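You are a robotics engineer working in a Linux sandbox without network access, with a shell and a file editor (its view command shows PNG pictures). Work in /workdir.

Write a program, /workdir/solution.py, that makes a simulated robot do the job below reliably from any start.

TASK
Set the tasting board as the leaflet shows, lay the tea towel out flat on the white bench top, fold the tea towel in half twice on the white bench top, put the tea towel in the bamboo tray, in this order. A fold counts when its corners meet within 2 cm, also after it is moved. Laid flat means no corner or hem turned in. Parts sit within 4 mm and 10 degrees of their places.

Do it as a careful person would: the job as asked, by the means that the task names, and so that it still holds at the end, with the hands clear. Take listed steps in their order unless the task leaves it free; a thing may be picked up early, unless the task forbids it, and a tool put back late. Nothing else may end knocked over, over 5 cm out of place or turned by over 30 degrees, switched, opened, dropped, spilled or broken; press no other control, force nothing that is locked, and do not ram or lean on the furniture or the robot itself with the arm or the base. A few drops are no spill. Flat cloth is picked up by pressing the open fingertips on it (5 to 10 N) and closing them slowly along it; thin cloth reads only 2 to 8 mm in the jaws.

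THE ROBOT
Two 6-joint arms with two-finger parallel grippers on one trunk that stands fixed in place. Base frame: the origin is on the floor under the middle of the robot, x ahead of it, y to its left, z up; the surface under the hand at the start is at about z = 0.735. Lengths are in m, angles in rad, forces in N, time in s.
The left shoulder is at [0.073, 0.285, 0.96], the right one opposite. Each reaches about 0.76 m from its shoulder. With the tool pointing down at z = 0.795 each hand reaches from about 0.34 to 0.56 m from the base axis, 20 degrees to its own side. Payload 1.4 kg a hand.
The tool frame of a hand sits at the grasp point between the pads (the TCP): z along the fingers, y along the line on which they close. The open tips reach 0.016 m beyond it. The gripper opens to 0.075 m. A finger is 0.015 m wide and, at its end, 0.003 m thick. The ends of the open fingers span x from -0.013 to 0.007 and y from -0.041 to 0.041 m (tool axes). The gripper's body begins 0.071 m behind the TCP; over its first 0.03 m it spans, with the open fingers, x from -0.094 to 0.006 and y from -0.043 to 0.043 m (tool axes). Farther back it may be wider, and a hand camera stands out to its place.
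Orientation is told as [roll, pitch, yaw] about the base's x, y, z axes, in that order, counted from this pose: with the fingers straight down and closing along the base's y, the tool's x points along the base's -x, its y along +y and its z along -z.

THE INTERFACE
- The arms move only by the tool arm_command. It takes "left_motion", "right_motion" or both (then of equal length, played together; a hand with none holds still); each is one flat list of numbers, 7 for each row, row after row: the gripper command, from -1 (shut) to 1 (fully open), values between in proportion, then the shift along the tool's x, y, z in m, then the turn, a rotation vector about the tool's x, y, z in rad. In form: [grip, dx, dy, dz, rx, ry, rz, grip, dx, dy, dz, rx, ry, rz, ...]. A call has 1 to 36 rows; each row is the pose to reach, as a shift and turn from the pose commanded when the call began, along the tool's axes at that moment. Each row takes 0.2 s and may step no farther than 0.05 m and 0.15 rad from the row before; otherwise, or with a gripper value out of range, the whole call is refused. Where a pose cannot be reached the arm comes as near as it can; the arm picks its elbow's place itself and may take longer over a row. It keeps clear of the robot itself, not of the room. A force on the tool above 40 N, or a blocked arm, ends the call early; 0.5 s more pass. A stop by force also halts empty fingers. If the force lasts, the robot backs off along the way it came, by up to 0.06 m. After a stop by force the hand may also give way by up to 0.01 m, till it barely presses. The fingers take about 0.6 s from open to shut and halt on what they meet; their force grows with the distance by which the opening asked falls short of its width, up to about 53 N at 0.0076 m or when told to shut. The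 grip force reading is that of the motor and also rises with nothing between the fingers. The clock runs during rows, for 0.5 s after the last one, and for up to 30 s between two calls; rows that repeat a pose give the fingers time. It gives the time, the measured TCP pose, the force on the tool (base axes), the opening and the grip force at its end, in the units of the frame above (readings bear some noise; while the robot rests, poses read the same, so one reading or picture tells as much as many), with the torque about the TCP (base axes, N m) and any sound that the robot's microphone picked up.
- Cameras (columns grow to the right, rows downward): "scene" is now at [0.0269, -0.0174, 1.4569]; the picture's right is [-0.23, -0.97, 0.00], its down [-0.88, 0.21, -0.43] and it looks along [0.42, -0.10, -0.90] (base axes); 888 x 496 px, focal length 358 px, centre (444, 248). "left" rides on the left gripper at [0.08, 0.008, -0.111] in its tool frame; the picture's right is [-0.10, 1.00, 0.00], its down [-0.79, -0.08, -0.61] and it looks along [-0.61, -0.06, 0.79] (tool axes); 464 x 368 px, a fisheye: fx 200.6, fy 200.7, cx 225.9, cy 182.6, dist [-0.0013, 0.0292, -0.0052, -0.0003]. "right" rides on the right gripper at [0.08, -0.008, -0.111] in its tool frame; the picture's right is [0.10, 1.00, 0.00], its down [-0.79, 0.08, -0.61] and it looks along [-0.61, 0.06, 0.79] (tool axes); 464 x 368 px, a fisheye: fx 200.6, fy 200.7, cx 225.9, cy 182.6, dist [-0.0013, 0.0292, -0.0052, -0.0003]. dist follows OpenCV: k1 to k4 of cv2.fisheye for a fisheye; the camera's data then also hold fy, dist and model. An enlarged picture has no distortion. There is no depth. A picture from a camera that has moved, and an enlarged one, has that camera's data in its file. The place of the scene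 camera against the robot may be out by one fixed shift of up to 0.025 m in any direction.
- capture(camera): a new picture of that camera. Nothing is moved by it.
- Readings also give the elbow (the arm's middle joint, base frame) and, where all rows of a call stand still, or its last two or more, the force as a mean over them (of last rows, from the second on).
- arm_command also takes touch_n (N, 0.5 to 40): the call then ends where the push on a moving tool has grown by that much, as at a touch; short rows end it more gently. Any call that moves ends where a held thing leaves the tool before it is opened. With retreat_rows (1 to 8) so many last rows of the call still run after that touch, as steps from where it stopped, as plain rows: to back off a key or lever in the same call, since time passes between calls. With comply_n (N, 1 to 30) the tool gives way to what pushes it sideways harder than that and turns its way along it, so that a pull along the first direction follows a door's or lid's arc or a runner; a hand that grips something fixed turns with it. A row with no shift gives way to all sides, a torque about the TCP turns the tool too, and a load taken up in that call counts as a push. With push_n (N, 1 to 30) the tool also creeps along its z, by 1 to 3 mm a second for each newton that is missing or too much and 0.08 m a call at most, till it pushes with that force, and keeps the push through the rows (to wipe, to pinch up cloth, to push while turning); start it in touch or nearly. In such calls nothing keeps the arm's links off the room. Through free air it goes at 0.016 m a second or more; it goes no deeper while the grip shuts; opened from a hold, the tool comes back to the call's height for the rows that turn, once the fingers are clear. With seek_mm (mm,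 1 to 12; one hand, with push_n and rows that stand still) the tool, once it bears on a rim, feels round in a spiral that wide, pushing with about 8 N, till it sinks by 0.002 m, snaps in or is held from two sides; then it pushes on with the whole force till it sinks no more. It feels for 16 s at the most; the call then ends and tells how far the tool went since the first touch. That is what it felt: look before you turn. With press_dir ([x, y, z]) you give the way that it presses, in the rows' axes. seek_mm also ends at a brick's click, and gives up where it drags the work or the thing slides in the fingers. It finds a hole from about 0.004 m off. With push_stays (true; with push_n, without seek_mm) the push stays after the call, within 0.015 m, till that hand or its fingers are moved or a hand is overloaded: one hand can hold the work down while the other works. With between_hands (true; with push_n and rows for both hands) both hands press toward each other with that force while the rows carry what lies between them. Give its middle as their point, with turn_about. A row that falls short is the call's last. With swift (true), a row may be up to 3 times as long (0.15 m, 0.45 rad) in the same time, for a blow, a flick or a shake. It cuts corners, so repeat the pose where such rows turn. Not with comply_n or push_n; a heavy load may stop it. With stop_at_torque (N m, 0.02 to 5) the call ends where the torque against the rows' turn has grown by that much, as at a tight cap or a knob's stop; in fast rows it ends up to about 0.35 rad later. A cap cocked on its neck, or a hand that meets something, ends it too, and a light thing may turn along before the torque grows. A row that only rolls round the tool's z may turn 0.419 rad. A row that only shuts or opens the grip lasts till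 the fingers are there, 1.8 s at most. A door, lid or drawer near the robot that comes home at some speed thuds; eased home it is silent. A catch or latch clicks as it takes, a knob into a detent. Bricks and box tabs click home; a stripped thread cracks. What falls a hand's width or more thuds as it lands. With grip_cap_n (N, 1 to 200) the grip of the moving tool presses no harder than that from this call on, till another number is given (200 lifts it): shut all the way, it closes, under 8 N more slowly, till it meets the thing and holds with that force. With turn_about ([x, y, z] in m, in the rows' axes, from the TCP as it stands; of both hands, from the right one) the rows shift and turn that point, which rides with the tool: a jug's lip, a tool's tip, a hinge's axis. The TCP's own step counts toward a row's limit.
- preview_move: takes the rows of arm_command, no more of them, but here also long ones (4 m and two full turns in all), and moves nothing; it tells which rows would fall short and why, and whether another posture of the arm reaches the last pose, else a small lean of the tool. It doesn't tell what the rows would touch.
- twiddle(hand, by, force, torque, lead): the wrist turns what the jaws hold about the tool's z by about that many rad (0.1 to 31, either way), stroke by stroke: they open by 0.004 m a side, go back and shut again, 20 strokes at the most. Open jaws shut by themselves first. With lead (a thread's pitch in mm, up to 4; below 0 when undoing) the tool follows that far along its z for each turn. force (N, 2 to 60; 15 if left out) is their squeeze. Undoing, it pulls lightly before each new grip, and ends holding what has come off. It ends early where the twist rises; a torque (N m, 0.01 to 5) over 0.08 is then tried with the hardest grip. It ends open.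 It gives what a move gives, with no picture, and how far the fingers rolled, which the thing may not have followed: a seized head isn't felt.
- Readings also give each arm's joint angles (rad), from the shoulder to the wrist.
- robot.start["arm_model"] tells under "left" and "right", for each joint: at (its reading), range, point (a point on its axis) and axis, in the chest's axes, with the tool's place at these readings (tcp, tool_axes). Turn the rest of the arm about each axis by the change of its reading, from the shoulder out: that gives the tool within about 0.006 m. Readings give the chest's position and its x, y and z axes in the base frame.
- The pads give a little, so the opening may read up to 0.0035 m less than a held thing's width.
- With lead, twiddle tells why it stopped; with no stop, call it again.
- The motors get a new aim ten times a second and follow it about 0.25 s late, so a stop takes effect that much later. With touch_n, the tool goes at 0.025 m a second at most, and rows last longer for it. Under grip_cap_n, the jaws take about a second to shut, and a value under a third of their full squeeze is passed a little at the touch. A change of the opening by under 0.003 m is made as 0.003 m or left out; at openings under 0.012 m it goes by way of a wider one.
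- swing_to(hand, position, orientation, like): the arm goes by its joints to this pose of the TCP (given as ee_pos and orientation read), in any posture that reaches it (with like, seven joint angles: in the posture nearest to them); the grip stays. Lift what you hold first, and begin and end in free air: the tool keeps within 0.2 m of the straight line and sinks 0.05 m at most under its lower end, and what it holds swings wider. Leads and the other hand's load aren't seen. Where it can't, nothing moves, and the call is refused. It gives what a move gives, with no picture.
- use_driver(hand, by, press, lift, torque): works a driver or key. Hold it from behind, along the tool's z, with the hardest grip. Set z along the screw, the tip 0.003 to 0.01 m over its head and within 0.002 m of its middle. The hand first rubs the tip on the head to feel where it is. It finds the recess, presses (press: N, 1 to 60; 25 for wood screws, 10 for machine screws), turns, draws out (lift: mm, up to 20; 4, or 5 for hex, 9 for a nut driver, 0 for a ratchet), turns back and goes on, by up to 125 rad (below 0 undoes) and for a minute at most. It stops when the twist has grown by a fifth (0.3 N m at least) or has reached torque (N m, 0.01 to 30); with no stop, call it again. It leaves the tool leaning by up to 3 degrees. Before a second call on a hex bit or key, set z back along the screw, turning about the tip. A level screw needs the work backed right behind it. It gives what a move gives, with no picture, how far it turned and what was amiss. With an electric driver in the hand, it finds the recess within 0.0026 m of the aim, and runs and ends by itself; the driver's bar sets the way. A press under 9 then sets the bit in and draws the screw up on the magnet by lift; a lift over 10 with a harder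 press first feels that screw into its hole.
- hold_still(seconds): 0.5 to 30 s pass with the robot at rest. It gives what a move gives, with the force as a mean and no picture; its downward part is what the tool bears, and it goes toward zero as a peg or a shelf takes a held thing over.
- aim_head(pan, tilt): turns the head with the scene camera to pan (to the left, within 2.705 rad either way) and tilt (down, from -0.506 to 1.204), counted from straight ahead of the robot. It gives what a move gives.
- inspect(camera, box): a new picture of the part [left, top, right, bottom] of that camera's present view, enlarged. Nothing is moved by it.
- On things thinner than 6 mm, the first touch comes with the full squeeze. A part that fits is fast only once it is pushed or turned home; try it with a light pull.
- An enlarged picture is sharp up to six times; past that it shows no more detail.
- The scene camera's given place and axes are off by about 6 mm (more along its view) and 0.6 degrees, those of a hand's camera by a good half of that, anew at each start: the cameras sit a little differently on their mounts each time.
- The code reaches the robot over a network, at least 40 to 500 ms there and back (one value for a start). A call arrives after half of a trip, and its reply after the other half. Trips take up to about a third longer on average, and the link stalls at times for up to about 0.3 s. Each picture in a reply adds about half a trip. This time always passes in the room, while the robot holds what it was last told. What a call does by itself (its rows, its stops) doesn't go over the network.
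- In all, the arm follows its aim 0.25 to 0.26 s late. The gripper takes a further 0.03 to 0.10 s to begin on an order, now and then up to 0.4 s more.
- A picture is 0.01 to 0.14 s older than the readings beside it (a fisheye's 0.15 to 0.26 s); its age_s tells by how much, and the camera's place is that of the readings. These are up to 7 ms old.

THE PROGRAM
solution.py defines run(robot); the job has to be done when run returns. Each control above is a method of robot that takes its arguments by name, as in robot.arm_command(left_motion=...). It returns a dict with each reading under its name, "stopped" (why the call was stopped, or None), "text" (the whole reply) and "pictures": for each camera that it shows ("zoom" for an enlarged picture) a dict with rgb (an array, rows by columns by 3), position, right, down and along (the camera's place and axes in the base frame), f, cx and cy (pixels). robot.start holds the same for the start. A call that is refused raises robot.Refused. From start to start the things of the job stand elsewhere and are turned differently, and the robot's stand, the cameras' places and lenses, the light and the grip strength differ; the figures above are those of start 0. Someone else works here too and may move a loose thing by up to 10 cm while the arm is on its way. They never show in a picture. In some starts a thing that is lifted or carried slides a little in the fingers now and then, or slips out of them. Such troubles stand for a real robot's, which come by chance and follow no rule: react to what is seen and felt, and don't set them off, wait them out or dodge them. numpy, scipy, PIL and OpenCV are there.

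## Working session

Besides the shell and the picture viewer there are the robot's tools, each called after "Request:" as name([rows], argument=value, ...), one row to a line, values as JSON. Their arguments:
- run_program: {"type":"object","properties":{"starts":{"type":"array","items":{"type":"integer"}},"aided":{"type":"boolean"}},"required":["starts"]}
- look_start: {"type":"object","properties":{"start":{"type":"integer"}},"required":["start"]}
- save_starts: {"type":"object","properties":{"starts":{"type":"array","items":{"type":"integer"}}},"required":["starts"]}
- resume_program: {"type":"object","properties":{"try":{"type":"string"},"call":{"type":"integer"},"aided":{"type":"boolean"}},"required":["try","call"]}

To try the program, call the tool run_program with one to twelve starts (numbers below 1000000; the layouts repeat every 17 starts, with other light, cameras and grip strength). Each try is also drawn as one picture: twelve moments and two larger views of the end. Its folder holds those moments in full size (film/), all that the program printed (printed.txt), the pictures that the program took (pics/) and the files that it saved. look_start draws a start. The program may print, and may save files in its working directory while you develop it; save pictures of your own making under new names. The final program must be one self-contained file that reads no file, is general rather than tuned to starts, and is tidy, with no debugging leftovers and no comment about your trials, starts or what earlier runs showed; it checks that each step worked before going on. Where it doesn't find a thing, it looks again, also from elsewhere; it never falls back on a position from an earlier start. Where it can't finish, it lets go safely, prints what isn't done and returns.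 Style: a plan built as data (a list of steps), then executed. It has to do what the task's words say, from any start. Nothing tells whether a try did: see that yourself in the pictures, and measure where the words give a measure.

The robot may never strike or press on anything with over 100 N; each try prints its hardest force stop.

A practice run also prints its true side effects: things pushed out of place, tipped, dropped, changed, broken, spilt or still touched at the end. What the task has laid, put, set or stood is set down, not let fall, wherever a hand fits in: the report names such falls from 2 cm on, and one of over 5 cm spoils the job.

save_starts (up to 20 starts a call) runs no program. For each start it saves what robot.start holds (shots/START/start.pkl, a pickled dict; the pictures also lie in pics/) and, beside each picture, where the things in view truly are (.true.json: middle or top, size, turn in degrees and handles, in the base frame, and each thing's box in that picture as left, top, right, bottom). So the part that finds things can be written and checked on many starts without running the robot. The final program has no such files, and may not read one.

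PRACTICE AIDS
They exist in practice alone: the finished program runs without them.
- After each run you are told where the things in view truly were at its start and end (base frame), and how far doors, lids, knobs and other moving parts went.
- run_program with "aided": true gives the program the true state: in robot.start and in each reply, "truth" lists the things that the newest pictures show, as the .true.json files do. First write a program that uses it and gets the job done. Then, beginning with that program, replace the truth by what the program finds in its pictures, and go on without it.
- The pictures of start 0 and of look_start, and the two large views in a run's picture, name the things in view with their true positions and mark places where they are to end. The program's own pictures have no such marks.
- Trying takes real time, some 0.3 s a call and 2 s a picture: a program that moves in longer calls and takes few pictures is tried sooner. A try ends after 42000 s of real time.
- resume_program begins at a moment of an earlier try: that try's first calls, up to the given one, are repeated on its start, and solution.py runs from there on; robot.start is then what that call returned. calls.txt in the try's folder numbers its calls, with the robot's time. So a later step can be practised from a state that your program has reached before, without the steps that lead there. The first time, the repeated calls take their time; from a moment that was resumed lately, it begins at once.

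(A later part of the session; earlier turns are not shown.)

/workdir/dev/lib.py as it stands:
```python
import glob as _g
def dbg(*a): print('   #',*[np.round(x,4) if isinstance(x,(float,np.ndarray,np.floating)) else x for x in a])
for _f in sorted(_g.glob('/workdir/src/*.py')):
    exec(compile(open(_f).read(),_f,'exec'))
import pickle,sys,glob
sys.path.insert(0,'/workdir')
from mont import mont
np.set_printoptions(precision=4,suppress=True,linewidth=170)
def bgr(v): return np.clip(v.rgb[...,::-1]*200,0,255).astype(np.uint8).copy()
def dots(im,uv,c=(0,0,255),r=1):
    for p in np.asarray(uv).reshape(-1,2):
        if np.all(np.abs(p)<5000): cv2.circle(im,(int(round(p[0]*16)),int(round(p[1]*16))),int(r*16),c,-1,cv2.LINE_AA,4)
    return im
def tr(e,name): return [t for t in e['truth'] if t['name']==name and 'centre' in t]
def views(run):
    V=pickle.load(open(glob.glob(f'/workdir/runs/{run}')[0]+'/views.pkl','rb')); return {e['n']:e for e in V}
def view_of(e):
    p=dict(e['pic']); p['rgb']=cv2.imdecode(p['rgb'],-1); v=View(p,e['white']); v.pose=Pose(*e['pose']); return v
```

```bash
cd /workdir; cat src/h_cloth.py src/f_world.py
```

```text
# ---------------------------------------------------------------- seeing the towel

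TOWEL_SIDE = 0.292
SQUARE = np.array([[-1, -1], [1, -1], [1, 1], [-1, 1]])  # near right, far right, far left, near left

# Where the towel falls short of lying flat: the point that it should reach, the way out to there, how far that is,
# and how much of a corner's tip is missing.
Gap = namedtuple("Gap", "point way size cut")
# A point of the towel's outline, the directions of its two legs, and how much it looks like a corner of the hem.
Corner = namedtuple("Corner", "point back ahead trust index")


def cloth_points(view, bench):
    """The places on the bench that the towel covers in a picture by the scene camera."""
    chart = Chart(WORK_MIDDLE, 0.75, 0.004)
    mask = (chart.draw(view, is_cloth(view)) > 0.5) & (beyond_edge(bench, BENCH_HALF, chart.points) < 0.02)
    found = blobs(closed(opened(mask, 1), 3), 0.003 / chart.cell ** 2)
    if not found:
        raise Trouble("the tea towel isn't in view")
    return chart.points[found[0]]


def fit_line(points):
    """The middle of points, the direction of their line from the first to the last, and their spread about it."""
    middle = points.mean(0)
    _, spread, axes = np.linalg.svd(points - middle, full_matrices=False)
    return middle, axes[0] * np.sign(axes[0] @ (points[-1] - points[0])), spread[1] / math.sqrt(len(points))


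def cross(a, b):
    return a[..., 0] * b[..., 1] - a[..., 1] * b[..., 0]


class Cloth:
    """The towel in an enlarged picture, drawn from above. line: its outline, counterclockwise, 1 mm a step."""

    def __init__(self, view, points, z=BENCH_Z + 0.001):
        low, high = points.min(0), points.max(0)
        self.chart = chart = Chart((low + high) / 2, (high - low).max() / 2 + 0.04, 0.001, z)
        teal = chart.draw(view, np.maximum(view.teal, 0))
        self.mask = ndimage.binary_fill_holes(blobs(teal > 0.4 * np.median(teal[opened(teal > 0.05, 2)]), 100)[0])
        self.shade = np.log(chart.draw(view, view.light) + 0.02)
        self.depth = ndimage.distance_transform_edt(self.mask).astype(np.float32) * chart.cell
        self.area = self.mask.sum() * chart.cell ** 2
        self.middle = chart.points[self.mask].mean(0)[:2]
        line = ndimage.gaussian_filter1d(chart.place(outline(self.mask)), 1.2, axis=0, mode="wrap")
        if cv2.contourArea(line.astype(np.float32), True) < 0:
            line = line[::-1]
        run = np.concatenate([[0], np.cumsum(norm(np.roll(line, -1, 0) - line))])
        steps = np.arange(0, run[-1], 0.001)
        self.line = np.stack([np.interp(steps, run[:-1], column, period=run[-1]) for column in line.T], 1)

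    def inset(self, point, depth):
        """The nearest place to a point that lies so far inside the outline."""
        places = self.chart.points[np.abs(self.depth - depth) < self.chart.cell][:, :2]
        return places[np.argmin(norm(places - point))]

    def depth_at(self, points):
        return self.chart.read(self.depth, points)

    def edge_toward(self, point, way):
        """Where the outline is met, going this way from a point inside it."""
        points = point + np.outer(np.arange(0, TOWEL_SIDE, 0.0005), way)
        return points[np.argmax(self.depth_at(points) < 0.0005)]

    def stretch(self, first, last):
        """The outline's points from one index to another."""
        return self.line[np.arange(first, last, 1 if last > first else -1) % len(self.line)]

    def corners(self):
        """The points where the outline turns sharply outward."""
        back, ahead = (unit(np.roll(self.line, k, 0) - self.line) for k in (10, -10))
        angles = np.arctan2(cross(ahead, back), np.sum(ahead * back, 1)) % (2 * np.pi)
        sharpest = (angles == ndimage.minimum_filter1d(angles, 25, mode="wrap")) & (angles < 2.5)
        return [max((self.corner_at(index, *legs) for legs in itertools.permutations((30, 30, 12), 2)), key=lambda c: c.trust)
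                for index in np.flatnonzero(sharpest)]

    def corner_at(self, index, behind, before):
        """A hem's corner is square and sharp, has straight legs and lies flat, so that it is evenly lit."""
        a, back, bent_a = fit_line(self.stretch(index - 3, index - behind))
        b, ahead, bent_b = fit_line(self.stretch(index + 3, index + before))
        tip = self.line[index]
        angle = math.atan2(cross(ahead, back), ahead @ back)
        meeting = a + back * cross(b - a, ahead) / cross(back, ahead) if 0.3 < angle < 2.6 else tip + 0.01
        wedge = np.linspace(0.25e-3, 1e-3, 8)
        shade = self.chart.read(self.shade, tip + wedge[:, None, None] * behind * back + wedge[:, None] * before * ahead)
        flaws = np.array([(angle - np.pi / 2) / 0.2, (bent_a + bent_b) / 0.0014, norm(meeting - tip) / 0.003,
                          shade.std() / 0.06, float(behind != before)])
        return Corner(meeting if norm(meeting - tip) < 0.004 else tip, back, ahead, 1 / (1 + flaws @ flaws / 2), index)

    def bow(self, a, b):
        """How far the outline from one corner on to another strays from the straight line between them."""
        points = self.stretch(a.index, a.index + (b.index - a.index) % len(self.line))
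        return np.abs(cross(points - a.point, unit(b.point - a.point))).max()

    def edge_near(self, point, reach):
        """The outline round a point, with that point as its origin."""
        along = lifted(unit(np.roll(self.line, -3, 0) - np.roll(self.line, 3, 0)), 0.0)
        edge = Edge(lifted(self.line - point[:2], 0.0), along, np.cross(along, UP), "teal", 0.03)
        return part_of(edge, (norm(edge.points) < reach) & (np.arange(len(along)) % 3 == 0))

    def box(self):
        """The smallest rectangle round the outline: its corners, counterclockwise."""
        corners = cv2.boxPoints(cv2.minAreaRect(self.line.astype(np.float32))).astype(float)
        return corners if cv2.contourArea(corners.astype(np.float32), True) > 0 else corners[::-1]

    def quad(self):
        """The corners, counterclockwise, where the lines along the outline's four sides meet."""
        box, lines = self.box(), []
        for a, b in zip(box, np.roll(box, -1, 0)):
            share, inset = (self.line - a) @ (b - a) / norm(b - a) ** 2, cross(unit(b - a), self.line - a)
            points = self.line[(np.abs(share - 0.5) < 0.38) & (inset < 0.03)].astype(np.float32)
            fit = cv2.fitLine(points, cv2.DIST_L1, 0, 1e-5, 1e-4)[:, 0] if len(points) > 20 else [*unit(b - a), *a]
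            lines.append(np.reshape(fit, (2, 2)).astype(float))
        return np.array([p + u * cross(q - p, v) / cross(u, v) for (u, p), (v, q) in zip(np.roll(lines, 1, 0), lines)])

    def square(self, yaw, turned_in=None):
        """The corners that the towel would have if it lay flat, in the order of SQUARE for a heading near yaw.

        turned_in is the number of a side whose hem is known to be turned in."""
        points, box = self.line[::5], self.box()
        yaw += wrap(4 * (bearing(box[1] - box[0]) - yaw)) / 4

        def corners(values):
            turn, shear = yaw + 5 * values[2], 3 * values[3]
            return values[:2] + TOWEL_SIDE / 2 * SQUARE @ [heading(turn + shear), heading(turn + np.pi / 2 - shear)]

        def cost(values):
            outside = -insets(corners(values), points)
            touch = np.exp(-(outside.max(0) / 0.004) ** 2) * (outside.argmax(0) != turned_in)
            return (np.clip(outside.max(0) / 0.004 - 0.5, 0, 3) ** 2 - touch).mean() + (values[3] / 0.05) ** 2

        starts = [np.append(box[np.argmax(box @ offset)] - offset, [0, 0]) for offset in corners(np.zeros(4))]
        fits = [minimize(cost, start, method="Nelder-Mead", options={
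            "initial_simplex": start + 0.005 * np.eye(5, 4), "xatol": 2e-4, "fatol": 1e-3}) for start in starts]
        return corners(min(fits, key=lambda fit: fit.fun).x)

    def gaps(self, square):
        """The gaps at the four corners of a square, then at the middles of its sides."""
        gaps, sides = [], unit(np.roll(square, -1, 0) - square)
        for number, point in enumerate([*square, *middles_of(square)]):
            nearest, out = self.line[np.argmin(norm(self.line - point))], unit(point - square.mean(0))
            size, cut = norm(point - nearest) * (self.depth_at(point) < 0.0005), 0.0
            if number < 4:
                axes = np.array([sides[number - 1], -sides[number]])
                reached = (self.line[norm(self.line - nearest) < 0.03] @ axes.T).max(0)
                cut = self.misses([np.linalg.solve(axes, reached)])[0]
            gaps.append(Gap(point, unit(point - nearest + 0.012 * out), size, cut))
        return gaps

    def misses(self, points):
        """How far points lie from the outline."""
        return norm(np.asarray(points)[:, None] - self.line).min(1)


def sides_of(polygon):
    return norm(np.roll(polygon, -1, 0) - polygon)


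def middles_of(polygon):
    return (polygon + np.roll(polygon, -1, 0)) / 2


def insets(polygon, points):
    """How far points lie inside each side of a counterclockwise polygon."""
    return cross(unit(np.roll(polygon, -1, 0) - polygon)[:, None], points - polygon[:, None])
# ---------------------------------------------------------------- what is where

BRISK = {"pace": 0.044, "turn": 0.135}
OPEN_HAND = hand_balls(0.05)


def parked(hand):
    return Pose(np.array([0.06, 0.56 * SIDES[hand], 0.97]), tool_axes(1.5 * SIDES[hand]))


def part_blocks(part):
    pose, kind = upright(part.pose.p, part.pose.yaw), part.kind
    base = pose.p[2]
    if kind is LID:
        return [Block(pose, np.zeros(2), kind.radius, base + 0.013), Block(pose, np.zeros(2), 0.007, base + kind.height)]
    blocks = [Block(pose, np.zeros(2), kind.radius, base + kind.height)]
    if kind is POT:
        blocks.append(Block(pose, np.array([0.048, 0.0]), 0.005, base + 0.045))
    return blocks


class Job:
    """The robot and what is known of the bench."""

    def __init__(self, robot):
        self.rig = Rig(robot)
        self.bench = self.board = self.leaflet = self.tray = None
        self.placed = {}  # by seat name: the part's pose in the board's axes
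        self.loose, self.cloth_blocks = [], []
        self.held = {}  # by hand: the part in it, posed in the tool's axes
        self.tuned = set()  # the hands whose cameras have been set against their fingers
        self.sighted = set()  # the hands that have been set right by the board or the tray
        self.failed = []  # ways of taking hold that came to nothing
        self.outer = {}  # by hand that holds the towel's edge: the side of the outer finger along the tool's y
        self.place = None  # where the towel is laid out; x points away from the robot
        self.folds = []  # for each fold, the way from the loose edges to its crease
        self.chance = np.random.default_rng(0)

    def blocks(self, without=None, tray_open=False):
        blocks = [*ROBOT_BLOCKS, Block(self.board, BOARD_HALF, 0.0, BOARD_Z)]
        if self.leaflet:
            blocks.append(self.leaflet)
        if self.tray and tray_open:
            wall = upright([TRAY_HALF[0] - 0.004, 0, 0])
            blocks += [Block(self.tray @ upright([0, 0, 0], side * np.pi / 2) @ wall, np.array([0.004, TRAY_HALF[1]]), 0.0,
                             TRAY_RIM_Z) for side in range(4)]
        elif self.tray:
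            blocks.append(Block(self.tray, TRAY_HALF, 0.0, TRAY_RIM_Z))
        return blocks + [block for part in self.on_board() + self.loose if part is not without
                         for block in part_blocks(part)]

    def on_board(self):
        return [Part(seat.kind, self.board @ self.placed[seat.name]) for seat in SEATS if seat.name in self.placed]

    def in_open(self, point, margin):
        """Whether a point is on the bench, and neither on nor behind the leaflet."""
        behind = self.leaflet and beyond_edge(self.leaflet.pose @ upright([0.3, 0, 0]),
                                              self.leaflet.half + [0.31, 0.1], point) < 0
        return beyond_edge(self.bench, BENCH_HALF, point) < -margin and not behind

    def over(self, hand, pose, z, least=0.05):
        """A pose at a height over another, drawn in till it is in reach and clear of the leaflet."""
        pose = drawn_in(self.rig, hand, pose.at_height(z), least)
        for _ in range(24 if self.leaflet else 0):
            if Room([self.leaflet]).gap(pose, OPEN_HAND) > 0.02:
                break
            pose = pose.shifted(-0.005 * at(heading(facing_out(hand, pose.p)), 0))
        return pose

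    def round_to(self, hand, a, b):
        """The way of an empty hand between two poses well over the bench."""
        return [self.over(hand, pose, pose.p[2], 0.0) for pose in way_round(self.rig, hand, a, b)]

    def rising(self, hand):
        """The way that lifts an empty hand well over the things on the bench."""
        pose = self.rig.pose(hand)
        return [self.over(hand, pose, z) for z in (0.83, 0.9) if z > pose.p[2] + 0.015] or [pose]

    def park(self, wanted=SIDES):
        """Takes the arms out of the scene camera's view."""
        rig = self.rig
        hands = [hand for hand in wanted if norm(rig.pose(hand).p - parked(hand).p) > 0.05]
        for hand in [hand for hand in hands if not rig.elbow_up(hand)]:
            rig.swing(hand, parked(hand))
            hands.remove(hand)
        ways = {hand: self.rising(hand) for hand in hands}
        if ways:
            rig.move({hand: way + self.round_to(hand, way[-1], parked(hand)) for hand, way in ways.items()}, **BRISK)
        for hand in [hand for hand in wanted if hand in rig.unsure]:
            rig.swing(hand, parked(hand))

    def way_to(self, hand, pose):
        """The way of an empty hand to well over a pose."""
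        up = self.rising(hand)
        return up + self.round_to(hand, up[-1], self.over(hand, pose, max(pose.p[2], 0.9), 0.3))

    def parted(self, poses):
        """Poses of the hands, moved aside toward their shoulders as far as it takes for them to rise and turn freely."""
        balls, room = hand_balls(0.04), Room(self.blocks())
        for _ in range(15 if len(poses) > 1 else 0):
            if arms_gap(poses, balls) > 0.06:
                break
            steps = {hand: pose.shifted(0.01 * at(unit((shoulder(hand) - pose.p)[:2] + [0.25, 0]), 0))
                     for hand, pose in poses.items()}
            poses = {hand: step if room.gap(step, balls) > 0.015 and self.rig.slack(hand, step) > 0.02 else poses[hand]
                     for hand, step in steps.items()}
        return poses

    def come_to(self, goals, opening):
        """Brings empty hands down to poses from above."""
        rig, aside = self.rig, self.parted(goals)
        rig.move({hand: self.way_to(hand, pose) for hand, pose in aside.items()}, opening, **BRISK)
        rig.move({hand: [self.over(hand, pose, max(pose.p[2], 0.84), 0.02), pose] + [goals[hand]] * (aside is not goals)
                  for hand, pose in aside.items()})

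    def survey(self):
        """Looks the bench over with the arms out of the way; gives the picture."""
        rig = self.rig
        self.park()
        view = rig.look("scene")
        if self.tray is None:
            tray, score = find_tray(view, WORK_MIDDLE, 0.75, [])
            self.tray = levelled(tray, BENCH_Z) if score > 0.75 else None
        board, close = board_in_scene(rig, view, self.tray)
        if self.board is None:
            rig.shift_camera("scene", [view, close], UP * (BOARD_Z - board.p[2]))
            board = board.at_height(BOARD_Z)
            self.bench = find_bench(view, robot_mask(rig, view))
            self.placed = {seat.name: seat.place for seat in seats_filled(close, board)}
        else:
            board = Pose(close.on_level(close.project(board.p), BOARD_Z), board.R)
        self.board = levelled(board, BOARD_Z)
        self.leaflet = find_leaflet(view, self.bench, self.board) or self.leaflet
        others = [block for block in (Block(self.board, BOARD_HALF, 0.0, BOARD_Z), self.leaflet) if block]
        tray, score = find_tray(view, WORK_MIDDLE, 0.75, others)
        if score > 0.55:
            self.tray = levelled(tray, BENCH_Z)
        self.cloth_blocks = self.heap_blocks(view)
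        self.loose = self.loose_parts(view) if len(self.placed) < len(SEATS) else []
        dbg("survey", self.board.p, np.degrees(self.board.yaw), list(self.placed), *[(p.kind.name, p.pose.p.round(3).tolist()) for p in self.loose])
        return view

    def heap_blocks(self, view):
        """Posts that stand for the crumpled towel."""
        chart = Chart(WORK_MIDDLE, 0.6, 0.005, BENCH_Z + 0.01)
        cloth = (chart.draw(view, is_cloth(view)) > 0.5) & (beyond_edge(self.bench, BENCH_HALF, chart.points) < -0.02)
        depth = ndimage.distance_transform_edt(opened(cloth, 1))[::4, ::4] * chart.cell
        return [Block(upright(point), np.zeros(2), 0.011, BENCH_Z + min(0.02 + inset, 0.055))
                for point, inset in zip(chart.points[::4, ::4][depth > 0], depth[depth > 0])]

    def loose_parts(self, view):
        parts = []
        for kind in (POT, LID, CUP):
            for spot in spots_of(kind, view, WORK_MIDDLE, 0.75):
                taken = any(norm(spot - part.pose.p[:2]) < 0.033 for part in self.on_board() + parts)
                if taken or not self.in_open(spot, 0.005):
                    continue
                base = BOARD_Z - 0.002 if beyond_edge(self.board, BOARD_HALF, spot) < 0 else BENCH_Z
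                middle = view.on_level(view.project(at(spot, BENCH_Z + 0.7 * kind.height)), base + 0.7 * kind.height)
                close = self.rig.zoom("scene", view, middle + 0.065 * np.concatenate([np.eye(3), -np.eye(3)]))
                fit = fit_part(kind.edges, close, upright(at(middle, base)), [0.005, 0.005, 0.0005], 0.01)
                if fit.share > 0.5:
                    pose = spout_turn(close, fit.pose, np.arange(-3.1, 3.2, 0.1)) if kind is POT else fit.pose
                    parts.append(Part(kind, levelled(pose, base)))
                else:
                    dbg("not a", kind.name, spot, fit.share)
        return parts

    def hand_view(self, hand):
        """A picture by a hand's camera, whose place is set against the fingertips at the first chance."""
        rig = self.rig
        view = rig.look(hand)
        if hand not in self.tuned and hand not in self.held and rig.width(hand) > 0.03:
            tool = rig.pose(hand)
            fit = fit_pose([view], lambda eye, reach: finger_edges(rig.width(hand)), tool,
                           [0.004, 0.004, 0.004, 0, 0, 0], [0.006, 0.004, 0.002, 0.001])
            dbg("fingers", hand, tool.inverse()(fit.pose.p), fit.share)
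            if fit.share > 0.7:
                rig.shift_camera(hand, [view], tool.p - fit.pose.p)
                self.tuned.add(hand)
        return view

    def finger_mask(self, hand, view):
        tool = self.rig.pose(hand)
        return view.covered([tool(cloud) for cloud in finger_clouds(self.rig.width(hand))], 2).astype(np.float32)

    def sight_board(self, hand, view, parts=()):
        """Sets a hand right by the board as its camera sees it; True if the board is not where it was."""
        hidden = np.maximum(not_board(view), view.covered([part.pose(part.kind.body) for part in parts], 3))
        seen = sight_slab(view, self.board, BOARD_HALF, board_edges, hidden)
        moved = norm(seen.p - self.board.p) > 0.035 or abs(wrap(seen.yaw - self.board.yaw)) > 0.17
        if moved:
            self.board = levelled(seen, BOARD_Z)
        self.rig.register(hand, [view], seen, self.board)
        self.sighted.add(hand)
        return moved

    def sight_tray(self, hand, view):
        """Sets a hand right by the tray as its camera sees it."""
        rim = self.tray.at_height(TRAY_RIM_Z)
        seen = sight_slab(view, rim, TRAY_HALF, tray_edges, not_board(view))
        if norm(seen.p - rim.p) > 0.04:
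            raise Trouble("the tray isn't where it was")
        self.rig.register(hand, [view], seen, rim)
        self.sighted.add(hand)


def sight_slab(view, guess, half, edges, hidden):
    """The pose of the board or the tray in a picture by a hand's camera."""
    def fitted(start, reaches):
        return fit_pose([view], edges, start, [0.012, 0.012, 0.008, 0.04, 0.04, 0.08],
                        [*reaches, 0.006, 0.003, 0.002, 0.001], [hidden])

    fit = fitted(guess, [])
    if fit.share < 0.75:
        chart = Chart(guess.p, 0.27, 0.004, guess.p[2])
        rough, _ = find_slab(chart, wood_evidence(view, chart), half, guess.yaw + np.arange(-0.6, 0.61, 0.06))
        fit = max(fit, *(fitted(start, reaches) for start in (guess, rough) for reaches in ([0.012], [0.02, 0.012])),
                  key=lambda f: f.share)
    dbg("slab seen", (fit.pose.p - guess.p) * 1e3, np.degrees(rotvec(fit.pose.R @ guess.R.T)), fit.share)
    if fit.share < 0.5:
        raise Trouble("the hand's camera doesn't show the board or the tray clearly")
    return fit.pose
```

```bash
cd /workdir; ls runs | tail -60 | tr '\n' ' '
```

```text
016_start180 016_start181 016_start183 016_start184 016_start185 017_start188 017_start189 017_start190 017_start191 017_start192 017_start193 017_start194 017_start197 017_start198 017_start200 017_start201 017_start202 018_start188 018_start189 018_start190 018_start191 018_start192 018_start193 018_start194 018_start197 018_start198 018_start200 018_start201 018_start202 019_start198 020_start184 021_start198 022_start198 023_start198 024_start198 025_start198 026_start198 027_start184 028_start184 029_start192 030_start192 031_start192 032_start192 033_start192 034_start192 035_start184 036_start184 037_start204 037_start205 037_start206 037_start207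 037_start208 037_start210 037_start211 037_start213 037_start214 037_start216 037_start217 037_start220 038_start211 
```

```bash
cd /workdir; cat dev/hook.py; cat dev/build.py; cat dev/mock.py | head -120
```

```text
import time as _time, pickle as _pickle, traceback as _tb
np.set_printoptions(precision=3,suppress=True,linewidth=200)
_log=open('dbg.txt','w'); _S=dict(n=0,rig=None,t0=_time.time(),views=[])
def _towel():
    t=[x for x in _S.get('truth') or [] if x['name']=='tea towel' and 'own_corners' in x]; return t[0] if t else None
def dbg(*a):
    if a and isinstance(a[0],str) and a[0]=='TRUE':
        t=_towel(); r=_S['rig']
        if not t: return
        C=np.array(t['own_corners']); _S.setdefault('marks',[]).append(dict(n=_S['n'],tag=a[1],C=C,open=t.get('lies_open'),top=t['top_z'],tools={h:tuple(r.pose(h)) for h in SIDES},w={h:r.width(h) for h in SIDES}))
        a=a+(t.get('lies_open'),t['top_z'],(C*1000).round().astype(int).tolist(),*[(h[0],(tips_of(r.pose(h))*1000).round().astype(int).tolist(),round(r.width(h)*1000,1)) for h in SIDES if r.pose(h).p[0]>0.1])
    r=_S['rig']; t=r.state.get('clock',0) if r else 0
    print(f"{_S['n']:4d} {t:6.1f}",*[np.round(x,4) if isinstance(x,(float,np.ndarray,np.floating)) else x for x in a],file=_log,flush=True)
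_call=Rig.call
def _c(self,tool,**k):
    _S['rig']=self; r=_call(self,tool,**k); _S['n']+=1
    if tool=='arm_command':
        _S.setdefault('calls',[]).append(dict(n=_S['n'],k=k,aim={h:tuple(self.aim[h]) for h in SIDES},st={a:b for a,b in r.items() if a not in('pictures','truth')}))
        if r['stopped'] or 'out of reach' in r['text']: dbg('STOP',(r['stopped'] or '')[:80],*[(h[0],self.pose(h).p.round(3).tolist(),r[h+'_contact_force']) for h in SIDES],'gap %.3f'%arms_gap({h:self.reading(h) for h in SIDES},hand_balls(0.03)))
    if r.get('truth') is not None: _S['truth']=r['truth']
    return r
Rig.call=_c
_view=Rig.view
def _v(self,camera,picture,white=None):
    v=_view(self,camera,picture,white)
    _S['views'].append(dict(n=_S['n'],cam=camera,pic={k:(cv2.imencode('.png',x)[1] if k=='rgb' else x) for k,x in picture.items()},white=v.white,pose=tuple(v.pose),truth=_S.get('truth'),tools={h:tuple(self.pose(h)) for h in SIDES},state={k:x for k,x in self.state.items() if k not in('pictures','text','truth','arm_model')}))
    return v
Rig.view=_v
_print=print
def print(*a,**k):
    if 'file' not in k:
        dbg('PRINT',*a)
        if str(a[0]).startswith('lay the towel out flat:'): return
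    _print(*a,**k)
_run=run
def run(robot):
    try: globals().get('main',_run)(robot)
    except Exception:
        dbg(_tb.format_exc()); _print(_tb.format_exc()[-600:])
    finally:
        _pickle.dump(_S['views'],open('views.pkl','wb')); _pickle.dump(_S.get('marks',[]),open('marks.pkl','wb')); _pickle.dump(_S.get('calls',[]),open('calls.pkl','wb')); _print('real',int(_time.time()-_S['t0']),'clock',_S['rig'].state.get('clock'),'calls',_S['n'])
"""build.py [final | extra.py ...]: joins src/ into solution.py"""
import sys,glob,re
src='\n\n'.join(open(f).read() for f in sorted(glob.glob('/workdir/src/*.py')))
if sys.argv[1:]==['final']:
    src=re.sub(r'(?m)^ *(else:\n *)?dbg\(.*\n(?= *\S|\n)',lambda m:'',src) if False else src
    src=re.sub(r'(?m)^( *)else:\n\1    dbg\(.*\n(?!\1    )','',src)
    src=re.sub(r'(?m)^ *dbg\(.*\n','',src)
else:
    src+='\n\n'+open('/workdir/dev/hook.py').read()+''.join('\n\n'+open(f).read() for f in sys.argv[1:])
compile(src,'solution.py','exec')
open('/workdir/solution.py','w').write(src); print(len(src.splitlines()),'lines')

import ast as _ast, collections as _c
_t=_ast.parse(''.join(open(f).read()+'\n' for f in sorted(__import__('glob').glob('/workdir/src/*.py'))))
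_n=[x.name for x in _t.body if isinstance(x,(_ast.FunctionDef,_ast.ClassDef))]+[t.id for x in _t.body if isinstance(x,_ast.Assign) for T in x.targets for t in _ast.walk(T) if isinstance(t,_ast.Name)]
_d=[k for k,v in _c.Counter(_n).items() if v>1]
assert not _d,('DUPLICATE NAMES',_d)
"""kinematic dry run of the towel steps on synthetic towels"""
import lib
from t16 import *
import json,time
exec(open('x2.py').read().split('class TimeUp')[0]); lib.V=V
exec(open('mockbot.py').read())
if __name__=='__main__':
    lib.dbg=lambda *a:None
    W=views('010_start2'); heap=cloth_of(view_of(W[292]))
    for s in [int(a) for a in sys.argv[1:]]:
        rb,job=setup(s%17)
        if s%17==14: job.leaflet=None
        job.park(); job.place=P=choose_place(job); print(s,P.p[:2].round(2),end=' ')
        h=TOWEL_SIDE/2; rect=lambda x0,x1,y0,y1:P(lifted([[x0,y0],[x1,y0],[x1,y1],[x0,y1]],0))[:,:2]
        def lay(c): job.park(); lay_out(job,c,choose_corners(job,c,0.048,0),INSET)
        def over(c,f=turn_over,d=INSET):
            job.park(); p=hem_pinches(job,c,c.square(P.yaw))
            if not p[0]: raise Trouble('no hem')
            f(job,c,*p)
        def strokes(c,near):
            sq=c.square(P.yaw,near); out=''
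            for g in c.gaps(sq):
                if flaw(g)>1: job.park(); out+='y' if stroke(job,c,sq,g) else 'N'
            if 'N' in out: raise Trouble(out)
        if os.environ.get('HEAP'): trial('heap',rb,lay,heap); trial('round',rb,bring_round,job,heap)
        rb.verbose=len(sys.argv)==2; trial('over',rb,over,synth(rect(-h,h,-h,h))); trial('hemlay',rb,over,synth(rect(-h,h,-h,h)),lay_out,0.024); cl=P.p[0]-0.26-h
        e=0.03; 0 and trial('ears',rb,strokes,synth(P(lifted([[-h,-h+e],[-h+e,-h],[h-e,-h],[h,-h+e],[h,h-e],[h-e,h],[-h+e,h],[-h,h-e]],0))[:,:2]),None)
        0 and trial('hem',rb,strokes,synth(rect(-h-min(cl,.05),h-.032-min(cl,.05),-h,h)),1)
        L={}; pl=choose_lay
        def spy(job,fold,p,w,way,turn,goals): L['p']=pl(job,fold,p,w,way,turn,goals); L['way']=way; L['pin']=p; return L['p']
        lib.choose_lay=spy; sl=slide_towel
        def spy2(job,c,l,m): L['goal']=m[0][1]; sl(job,c,l,m)
        lib.slide_towel=spy2
        def laid(w): way=L['way']; g=L['p'][-1].point+way*0.02; u=across(way[:2]); return synth(np.array([g[:2]-b*way[:2]+e*w*u for b,e in ((0,-1),(0,1),(h,1),(h,-1))]))
        def seq(*cs):
            it=iter(cs); lib.look_at_towel=lambda job,l=1:(job.park(),next(it)())[1]
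        def show(): print(L['p'][-1].point[:2].round(2),*['%.2f'%x for x,_ in held_poses(job,rb.room,L['pin'],L['p'][-1]).values()],end=' ')
        if rb.verbose: lib.dbg=lambda *a:a[0] in('slide','crease pinches','lengthwise') and print('\n',*a)
        seq(lambda:synth(rect(-h,h,-h,h)),lambda:laid(h)); trial('f1',rb,fold_once,job)
        if job.folds:
            show(); c=laid(h); seq(lambda:c); trial('turn',rb,turn_lengthwise,job)
            c=synth(L['goal']+SQUARE*[h/2,h]@np.array([job.folds[-1],across(job.folds[-1])])); seq(lambda:c,lambda:laid(h/2)); trial('f2',rb,fold_again,job)
        if len(job.folds)==2:
            show(); c=laid(h/2); seq(lambda:c); trial('turn',rb,turn_to_tray,job)
            w=into_tray(job); g=job.tray.p[:2]-(TRAY_HALF[0]+0.11+h/2)*w; c=synth(g+SQUARE@np.array([w,across(w)])*h/2); seq(lambda:c,lambda:c); trial('tray',rb,put_in_tray,job)
        lib.choose_lay=pl; print()
```

```bash
cd /workdir/runs; sed -n '/STEP fold the towel in half again/,$p' 037_start208/dbg.txt | grep -v "cloth seen\|PREVIEW\|survey" | cut -c1-260 | head -50; echo; sed -n '/STEP fold the towel in half again/,$p' 037_start217/dbg.txt | grep -v "cloth seen\|PREVIEW\|survey" | cut -c1-260 | tail -42 | head -30
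```

```text
 571  596.6 STEP fold the towel in half again
 575  604.0 TRUE look 0.51 0.749 [[590, -24, 737], [586, -18, 736], [302, -74, 736], [308, -73, 738]]
 575  604.0 FOLDED 1 [0.299 0.148 0.297 0.142] [0.15 0.3  0.15 0.3 ] [0.    0.002 0.004 0.003] 0.5129
 578  604.0 TRUE look 0.51 0.749 [[590, -24, 737], [586, -18, 736], [302, -74, 736], [308, -73, 738]]
 578  604.0 FOLDED 1 [0.299 0.149 0.297 0.142] [0.15 0.3  0.15 0.3 ] [0.001 0.002 0.004 0.003] 0.5129
 578  604.0 lengthwise (0.0, 0.0) 0.0
 578  604.0 slide left 1.9111 -0.162 [0.434 0.018] [0.43  0.01  0.752] -1.3879
 586  621.9 hover left [-0.697  1.036  8.54 ]
 589  624.6 pressed left -0.44 [0.308 0.853 1.582] [-4.2, 2.7, 9.6]
 589  624.6 TRUE pressed 0.51 0.749 [[590, -24, 737], [586, -18, 736], [302, -74, 736], [308, -73, 738]] ('l', [434, 18, 739], 75.0)
 590  626.1 TRUE slid [4.8, -3.2, 7.2] 0.5 0.749 [[580, -53, 737], [576, -48, 736], [289, -60, 736], [295, -60, 738]] ('l', [432, 10, 739], 75.0)
 591  627.7 PRINT fold the towel in half again: the towel had to be moved within reach
 597  636.9 TRUE look 0.51 0.749 [[580, -53, 737], [576, -47, 736], [289, -59, 736], [295, -59, 738]]
 597  636.9 FOLDED 1 [0.302 0.148 0.296 0.143] [0.149 0.302 0.149 0.302] [0.001 0.003 0.003 0.002] 0.5152
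 597  636.9 crease pinches ('right', [0.435, -0.041], [-0.01, 0.72, -0.7], 1.59, np.float64(-0.76)) ('left', [0.432, 0.074], [0.01, -0.58, -0.81], -1.55, 0.73)
 597  636.9 lay plan 0.8346 [ 0.415 -0.01   0.742] [-1. -0. -0.] -0.0197
 607  653.0 hover right [ 0.292 -0.429  9.654]
 610  656.0 pressed right -0.5538 [ 0.292 -2.229  0.   ] [-1.3, 0.2, 11.6]
 613  659.0 hover left [ 1.662 -1.452  9.67 ]
 616  662.2 pressed left 1.2296 [ 1.9    0.466 -0.159] [-0.3, 0.1, 13.1]
 616  662.2 TRUE pressed 0.51 0.748 [[579, -53, 737], [576, -47, 736], [289, -59, 736], [295, -59, 738]] ('l', [434, 74, 737], 71.6) ('r', [435, -43, 737], 69.5)
 618  674.1 TRUE shut 0.39 0.768 [[549, -55, 738], [547, -49, 736], [323, -61, 736], [345, -62, 738]] ('l', [436, 71, 737], 3.7) ('r', [437, -39, 736], 3.6)
 619  675.3 TRUE lifted 0.39 0.778 [[548, -53, 738], [546, -47, 736], [322, -62, 736], [343, -64, 738]] ('l', [434, 71, 749], 3.7) ('r', [435, -39, 749], 3.6)
 624  679.7 TRUE hung [0, 0] 0.07 0.908 [[447, -57, 766], [446, -49, 763], [428, -58, 762], [421, -62, 779]] ('l', [432, 72, 879], 3.7) ('r', [435, -38, 881], 3.6)
 626  684.4 TRUE ready 0.08 0.907 [[630, -79, 767], [631, -71, 764], [609, -81, 758], [600, -88, 777]] ('l', [613, 43, 879], 3.6) ('r', [610, -64, 876], 3.6)
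 627  687.2 TRUE laid [[0.48, 0.73, -0.49], [0.57, -0.6, -0.56]] 0.25 0.77 [[518, -87, 743], [519, -82, 737], [516, -90, 738], [494, -97, 739]] ('l', [412, 44, 742], 3.6) ('r', [411, -66, 740], 3.6)
 629  689.8 TRUE opened 0.25 0.777 [[518, -88, 743], [520, -83, 737], [517, -90, 738], [495, -97, 739]] ('l', [418, 44, 748], 14.3) ('r', [417, -64, 746], 13.9)
 630  691.4 TRUE out 0.27 0.762 [[515, -88, 744], [520, -82, 738], [517, -90, 738], [495, -97, 739]] ('l', [370, 47, 751], 14.3) ('r', [371, -65, 751], 13.9)
 631  693.4 PRINT fold_agai  0.27 [22 23 29] t=1626
 631  693.4 STEP turn the towel to the tray
 635  700.6 TRUE look 0.27 0.762 [[515, -88, 744], [520, -82, 738], [517, -90, 738], [495, -97, 739]]
 635  700.6 FOLDED 2 [0.149 0.148 0.159 0.15 ] [0.159 0.158 0.159 0.158] [0.002 0.002 0.011 0.001] 0.2718
 635  700.6 slide right 1.8718 -1.4801 [ 0.454 -0.017] [0.423 0.026 0.753] 1.483
 643  714.7 hover right [ 1.158  0.518 14.505]
 646  717.5 pressed right 4.4948 [-0.705 -0.514 -3.041] [0.9, 0.8, 9.8]
 646  717.5 TRUE pressed 0.27 0.762 [[515, -88, 747], [519, -83, 741], [516, -90, 738], [495, -97, 739]] ('r', [453, -18, 736], 74.8)
 647  723.0 TRUE slid [-4.3, -4.7, 7.1] 0.27 0.762 [[340, -31, 747], [346, -37, 742], [338, -35, 738], [334, -13, 739]] ('r', [424, 24, 736], 74.8)
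 648  724.8 PRINT turn_to_t  0.28 [22 23 28] t=1688
 648  724.8 STEP put the towel in the tray
 652  731.4 TRUE look 0.28 0.762 [[340, -32, 744], [345, -37, 738], [338, -34, 738], [333, -12, 739]]
 652  731.4 FOLDED 2 [0.15  0.153 0.174 0.15 ] [0.17  0.153 0.17  0.153] [0.002 0.004 0.014 0.004] 0.2856
 661  746.4 TRUE down [-0.078  0.848  1.185] [-2.2, 1.7, 6.0] 0.28 0.762 [[340, -32, 744], [345, -37, 738], [338, -34, 738], [333, -12, 739]] ('l', [437, 102, 748], 28.9)
 662  747.4 TRUE round [-2.278 -0.452  2.5  ] [-1.7, 0.4, -1.8] 0.28 0.762 [[340, -32, 744], [345, -37, 738], [338, -34, 738], [333, -12, 739]] ('l', [435, 100, 749], 29.2)
 663  748.8 TRUE round [ -6.378 -18.452   2.5  ] [4.5, 1.3, -2.5] 0.28 0.762 [[340, -32, 744], [345, -37, 738], [338, -34, 738], [333, -12, 739]] ('l', [431, 82, 749], 29.2)
 664  750.3 TRUE round [-11.778 -43.252   3.   ] [1.5, 0.7, -1.3] 0.27 0.762 [[337, -53, 744], [343, -58, 738], [335, -55, 738], [330, -34, 739]] ('l', [426, 57, 750], 29.2)
 666  751.4 view 0
 668  754.1 TRUE shut 0.27 0.763 [[337, -55, 745], [342, -60, 738], [335, -57, 738], [330, -36, 739]] ('l', [428, 65, 745], 3.1)
 669  761.1 TRUE laid 0.26 0.764 [[347, 260, 748], [355, 255, 743], [347, 256, 743], [344, 264, 740]] ('l', [408, 388, 752], 3.1)
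 671  763.7 TRUE opened 0.26 0.762 [[347, 259, 748], [355, 254, 743], [347, 255, 743], [343, 263, 740]] ('l', [406, 382, 753], 14.1)
 672  765.5 TRUE out 0.27 0.756 [[347, 259, 749], [355, 254, 743], [347, 255, 743], [343, 263, 741]] ('l', [406, 406, 792], 14.1)

 678  987.2 hover left [-1.643 -1.636  9.399]
 681  991.4 pressed left 2.5011 [ 0.614 -2.3    0.035] [0.4, -1.2, 10.5]
 681  991.4 TRUE pressed 0.51 0.745 [[304, 24, 736], [596, 29, 736], [599, 29, 738], [307, 21, 745]] ('l', [453, 13, 737], 61.5) ('r', [454, -98, 737], 60.1)
 682  996.4 STOP stopped in row 9 (left hand): the held thing left the tool; the commanded pose i ('l', [0.455, 0.013, 0.758], [0.8, 0.2, -0.9]) ('r', [0.457, -0.1, 0.759], [-0.5, -0.1, 0.2]) gap -0.005
 683  998.3 STOP stopped in row 3 (right hand): the held thing left the tool; the commanded pose  ('l', [0.454, 0.012, 0.758], [1.3, -0.2, 0.4]) ('r', [0.46, -0.099, 0.759], [-0.4, -0.4, 2.4]) gap -0.006
 685 1000.7 TRUE shut 0.41 0.767 [[327, 18, 736], [577, 20, 737], [569, 26, 736], [335, 17, 746]] ('l', [451, 12, 737], 3.4) ('r', [457, -97, 737], 3.8)
 686 1002.0 TRUE lifted 0.42 0.775 [[323, 18, 736], [572, 18, 737], [564, 23, 737], [331, 17, 745]] ('l', [450, 10, 749], 3.4) ('r', [454, -97, 747], 3.8)
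 691 1007.3 TRUE hung [0, 0] 0.07 0.907 [[441, 18, 748], [461, 8, 745], [452, 28, 766], [421, 21, 765]] ('l', [453, 13, 880], 3.4) ('r', [453, -96, 880], 3.8)
 693 1012.8 TRUE ready 0.08 0.896 [[668, 5, 742], [688, 1, 746], [682, 21, 768], [621, 4, 764]] ('l', [661, 0, 883], 3.4) ('r', [658, -111, 874], 3.6)
 694 1015.8 TRUE laid [[0.51, 0.71, -0.48], [0.59, -0.6, -0.54]] 0.25 0.758 [[603, -7, 742], [606, -14, 746], [588, 4, 737], [586, 6, 736]] ('l', [467, -3, 753], 3.5) ('r', [467, -112, 748], 3.8)
 696 1018.9 TRUE opened 0.26 0.758 [[606, -5, 741], [609, -11, 746], [590, 6, 737], [588, 8, 736]] ('l', [471, -1, 757], 13.8) ('r', [472, -114, 754], 13.5)
 697 1020.6 TRUE out 0.27 0.753 [[606, -5, 742], [609, -11, 746], [590, 6, 737], [588, 8, 736]] ('l', [423, 6, 757], 13.8) ('r', [423, -119, 754], 13.5)
 698 1022.8 PRINT fold_agai  0.27 [23 27 30] t=2783
 698 1022.8 STEP turn the towel to the tray
 704 1032.2 TRUE look 0.27 0.753 [[606, -5, 742], [609, -11, 746], [590, 6, 737], [588, 8, 736]]
 704 1032.2 FOLDED 2 [0.148 0.143 0.151 0.169] [0.166 0.15  0.166 0.15 ] [0.003 0.003 0.    0.017] 0.2722
 704 1032.2 slide right 1.8477 -1.5376 [ 0.526 -0.055] [ 0.471 -0.013  0.753] 1.5446
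 712 1048.9 hover right [-1.185 -1.186 14.546]
 715 1052.3 pressed right 1.554 [-0.643 -0.76   0.087] [2.3, 1.3, 8.7]
 715 1052.3 TRUE pressed 0.26 0.753 [[605, -6, 743], [608, -12, 747], [589, 5, 737], [588, 8, 736]] ('r', [526, -56, 739], 73.5)
 716 1058.3 TRUE slid [1.6, -1.4, 8.1] 0.27 0.753 [[510, -127, 743], [503, -129, 747], [523, -113, 737], [527, -112, 736]] ('r', [469, -21, 740], 73.5)
 717 1060.2 PRINT turn_to_t  0.27 [23 27 30] t=2867
 717 1060.2 STEP put the towel in the tray
 721 1066.6 TRUE look 0.27 0.753 [[509, -129, 742], [502, -130, 747], [522, -115, 738], [525, -114, 736]]
 721 1066.6 FOLDED 2 [0.151 0.147 0.155 0.167] [0.156 0.166 0.156 0.166] [0.    0.004 0.003 0.015] 0.2789
 730 1084.5 TRUE down [-1.881  1.297 -2.   ] [-1.7, 0.3, 7.8] 0.27 0.753 [[509, -129, 742], [502, -130, 747], [522, -115, 738], [525, -114, 736]] ('l', [486, 56, 745], 28.5)
 731 1085.4 TRUE round [-2.381 -1.703  2.6  ] [1.9, -0.3, -0.9] 0.27 0.753 [[509, -129, 742], [502, -130, 747], [522, -115, 738], [525, -114, 736]] ('l', [485, 53, 750], 28.9)
 732 1087.0 TRUE round [ -2.881 -16.503   4.1  ] [3.9, -1.6, -2.8] 0.27 0.753 [[509, -129, 742], [502, -130, 747], [522, -115, 738], [525, -114, 736]] ('l', [485, 38, 751], 28.9)
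 733 1088.8 TRUE round [ -8.481 -43.703   5.5  ] [-1.0, 1.1, 0.9] 0.27 0.753 [[506, -139, 742], [499, -141, 747], [520, -125, 737], [523, -124, 736]] ('l', [479, 11, 752], 28.9)
 735 1090.0 view 0
```

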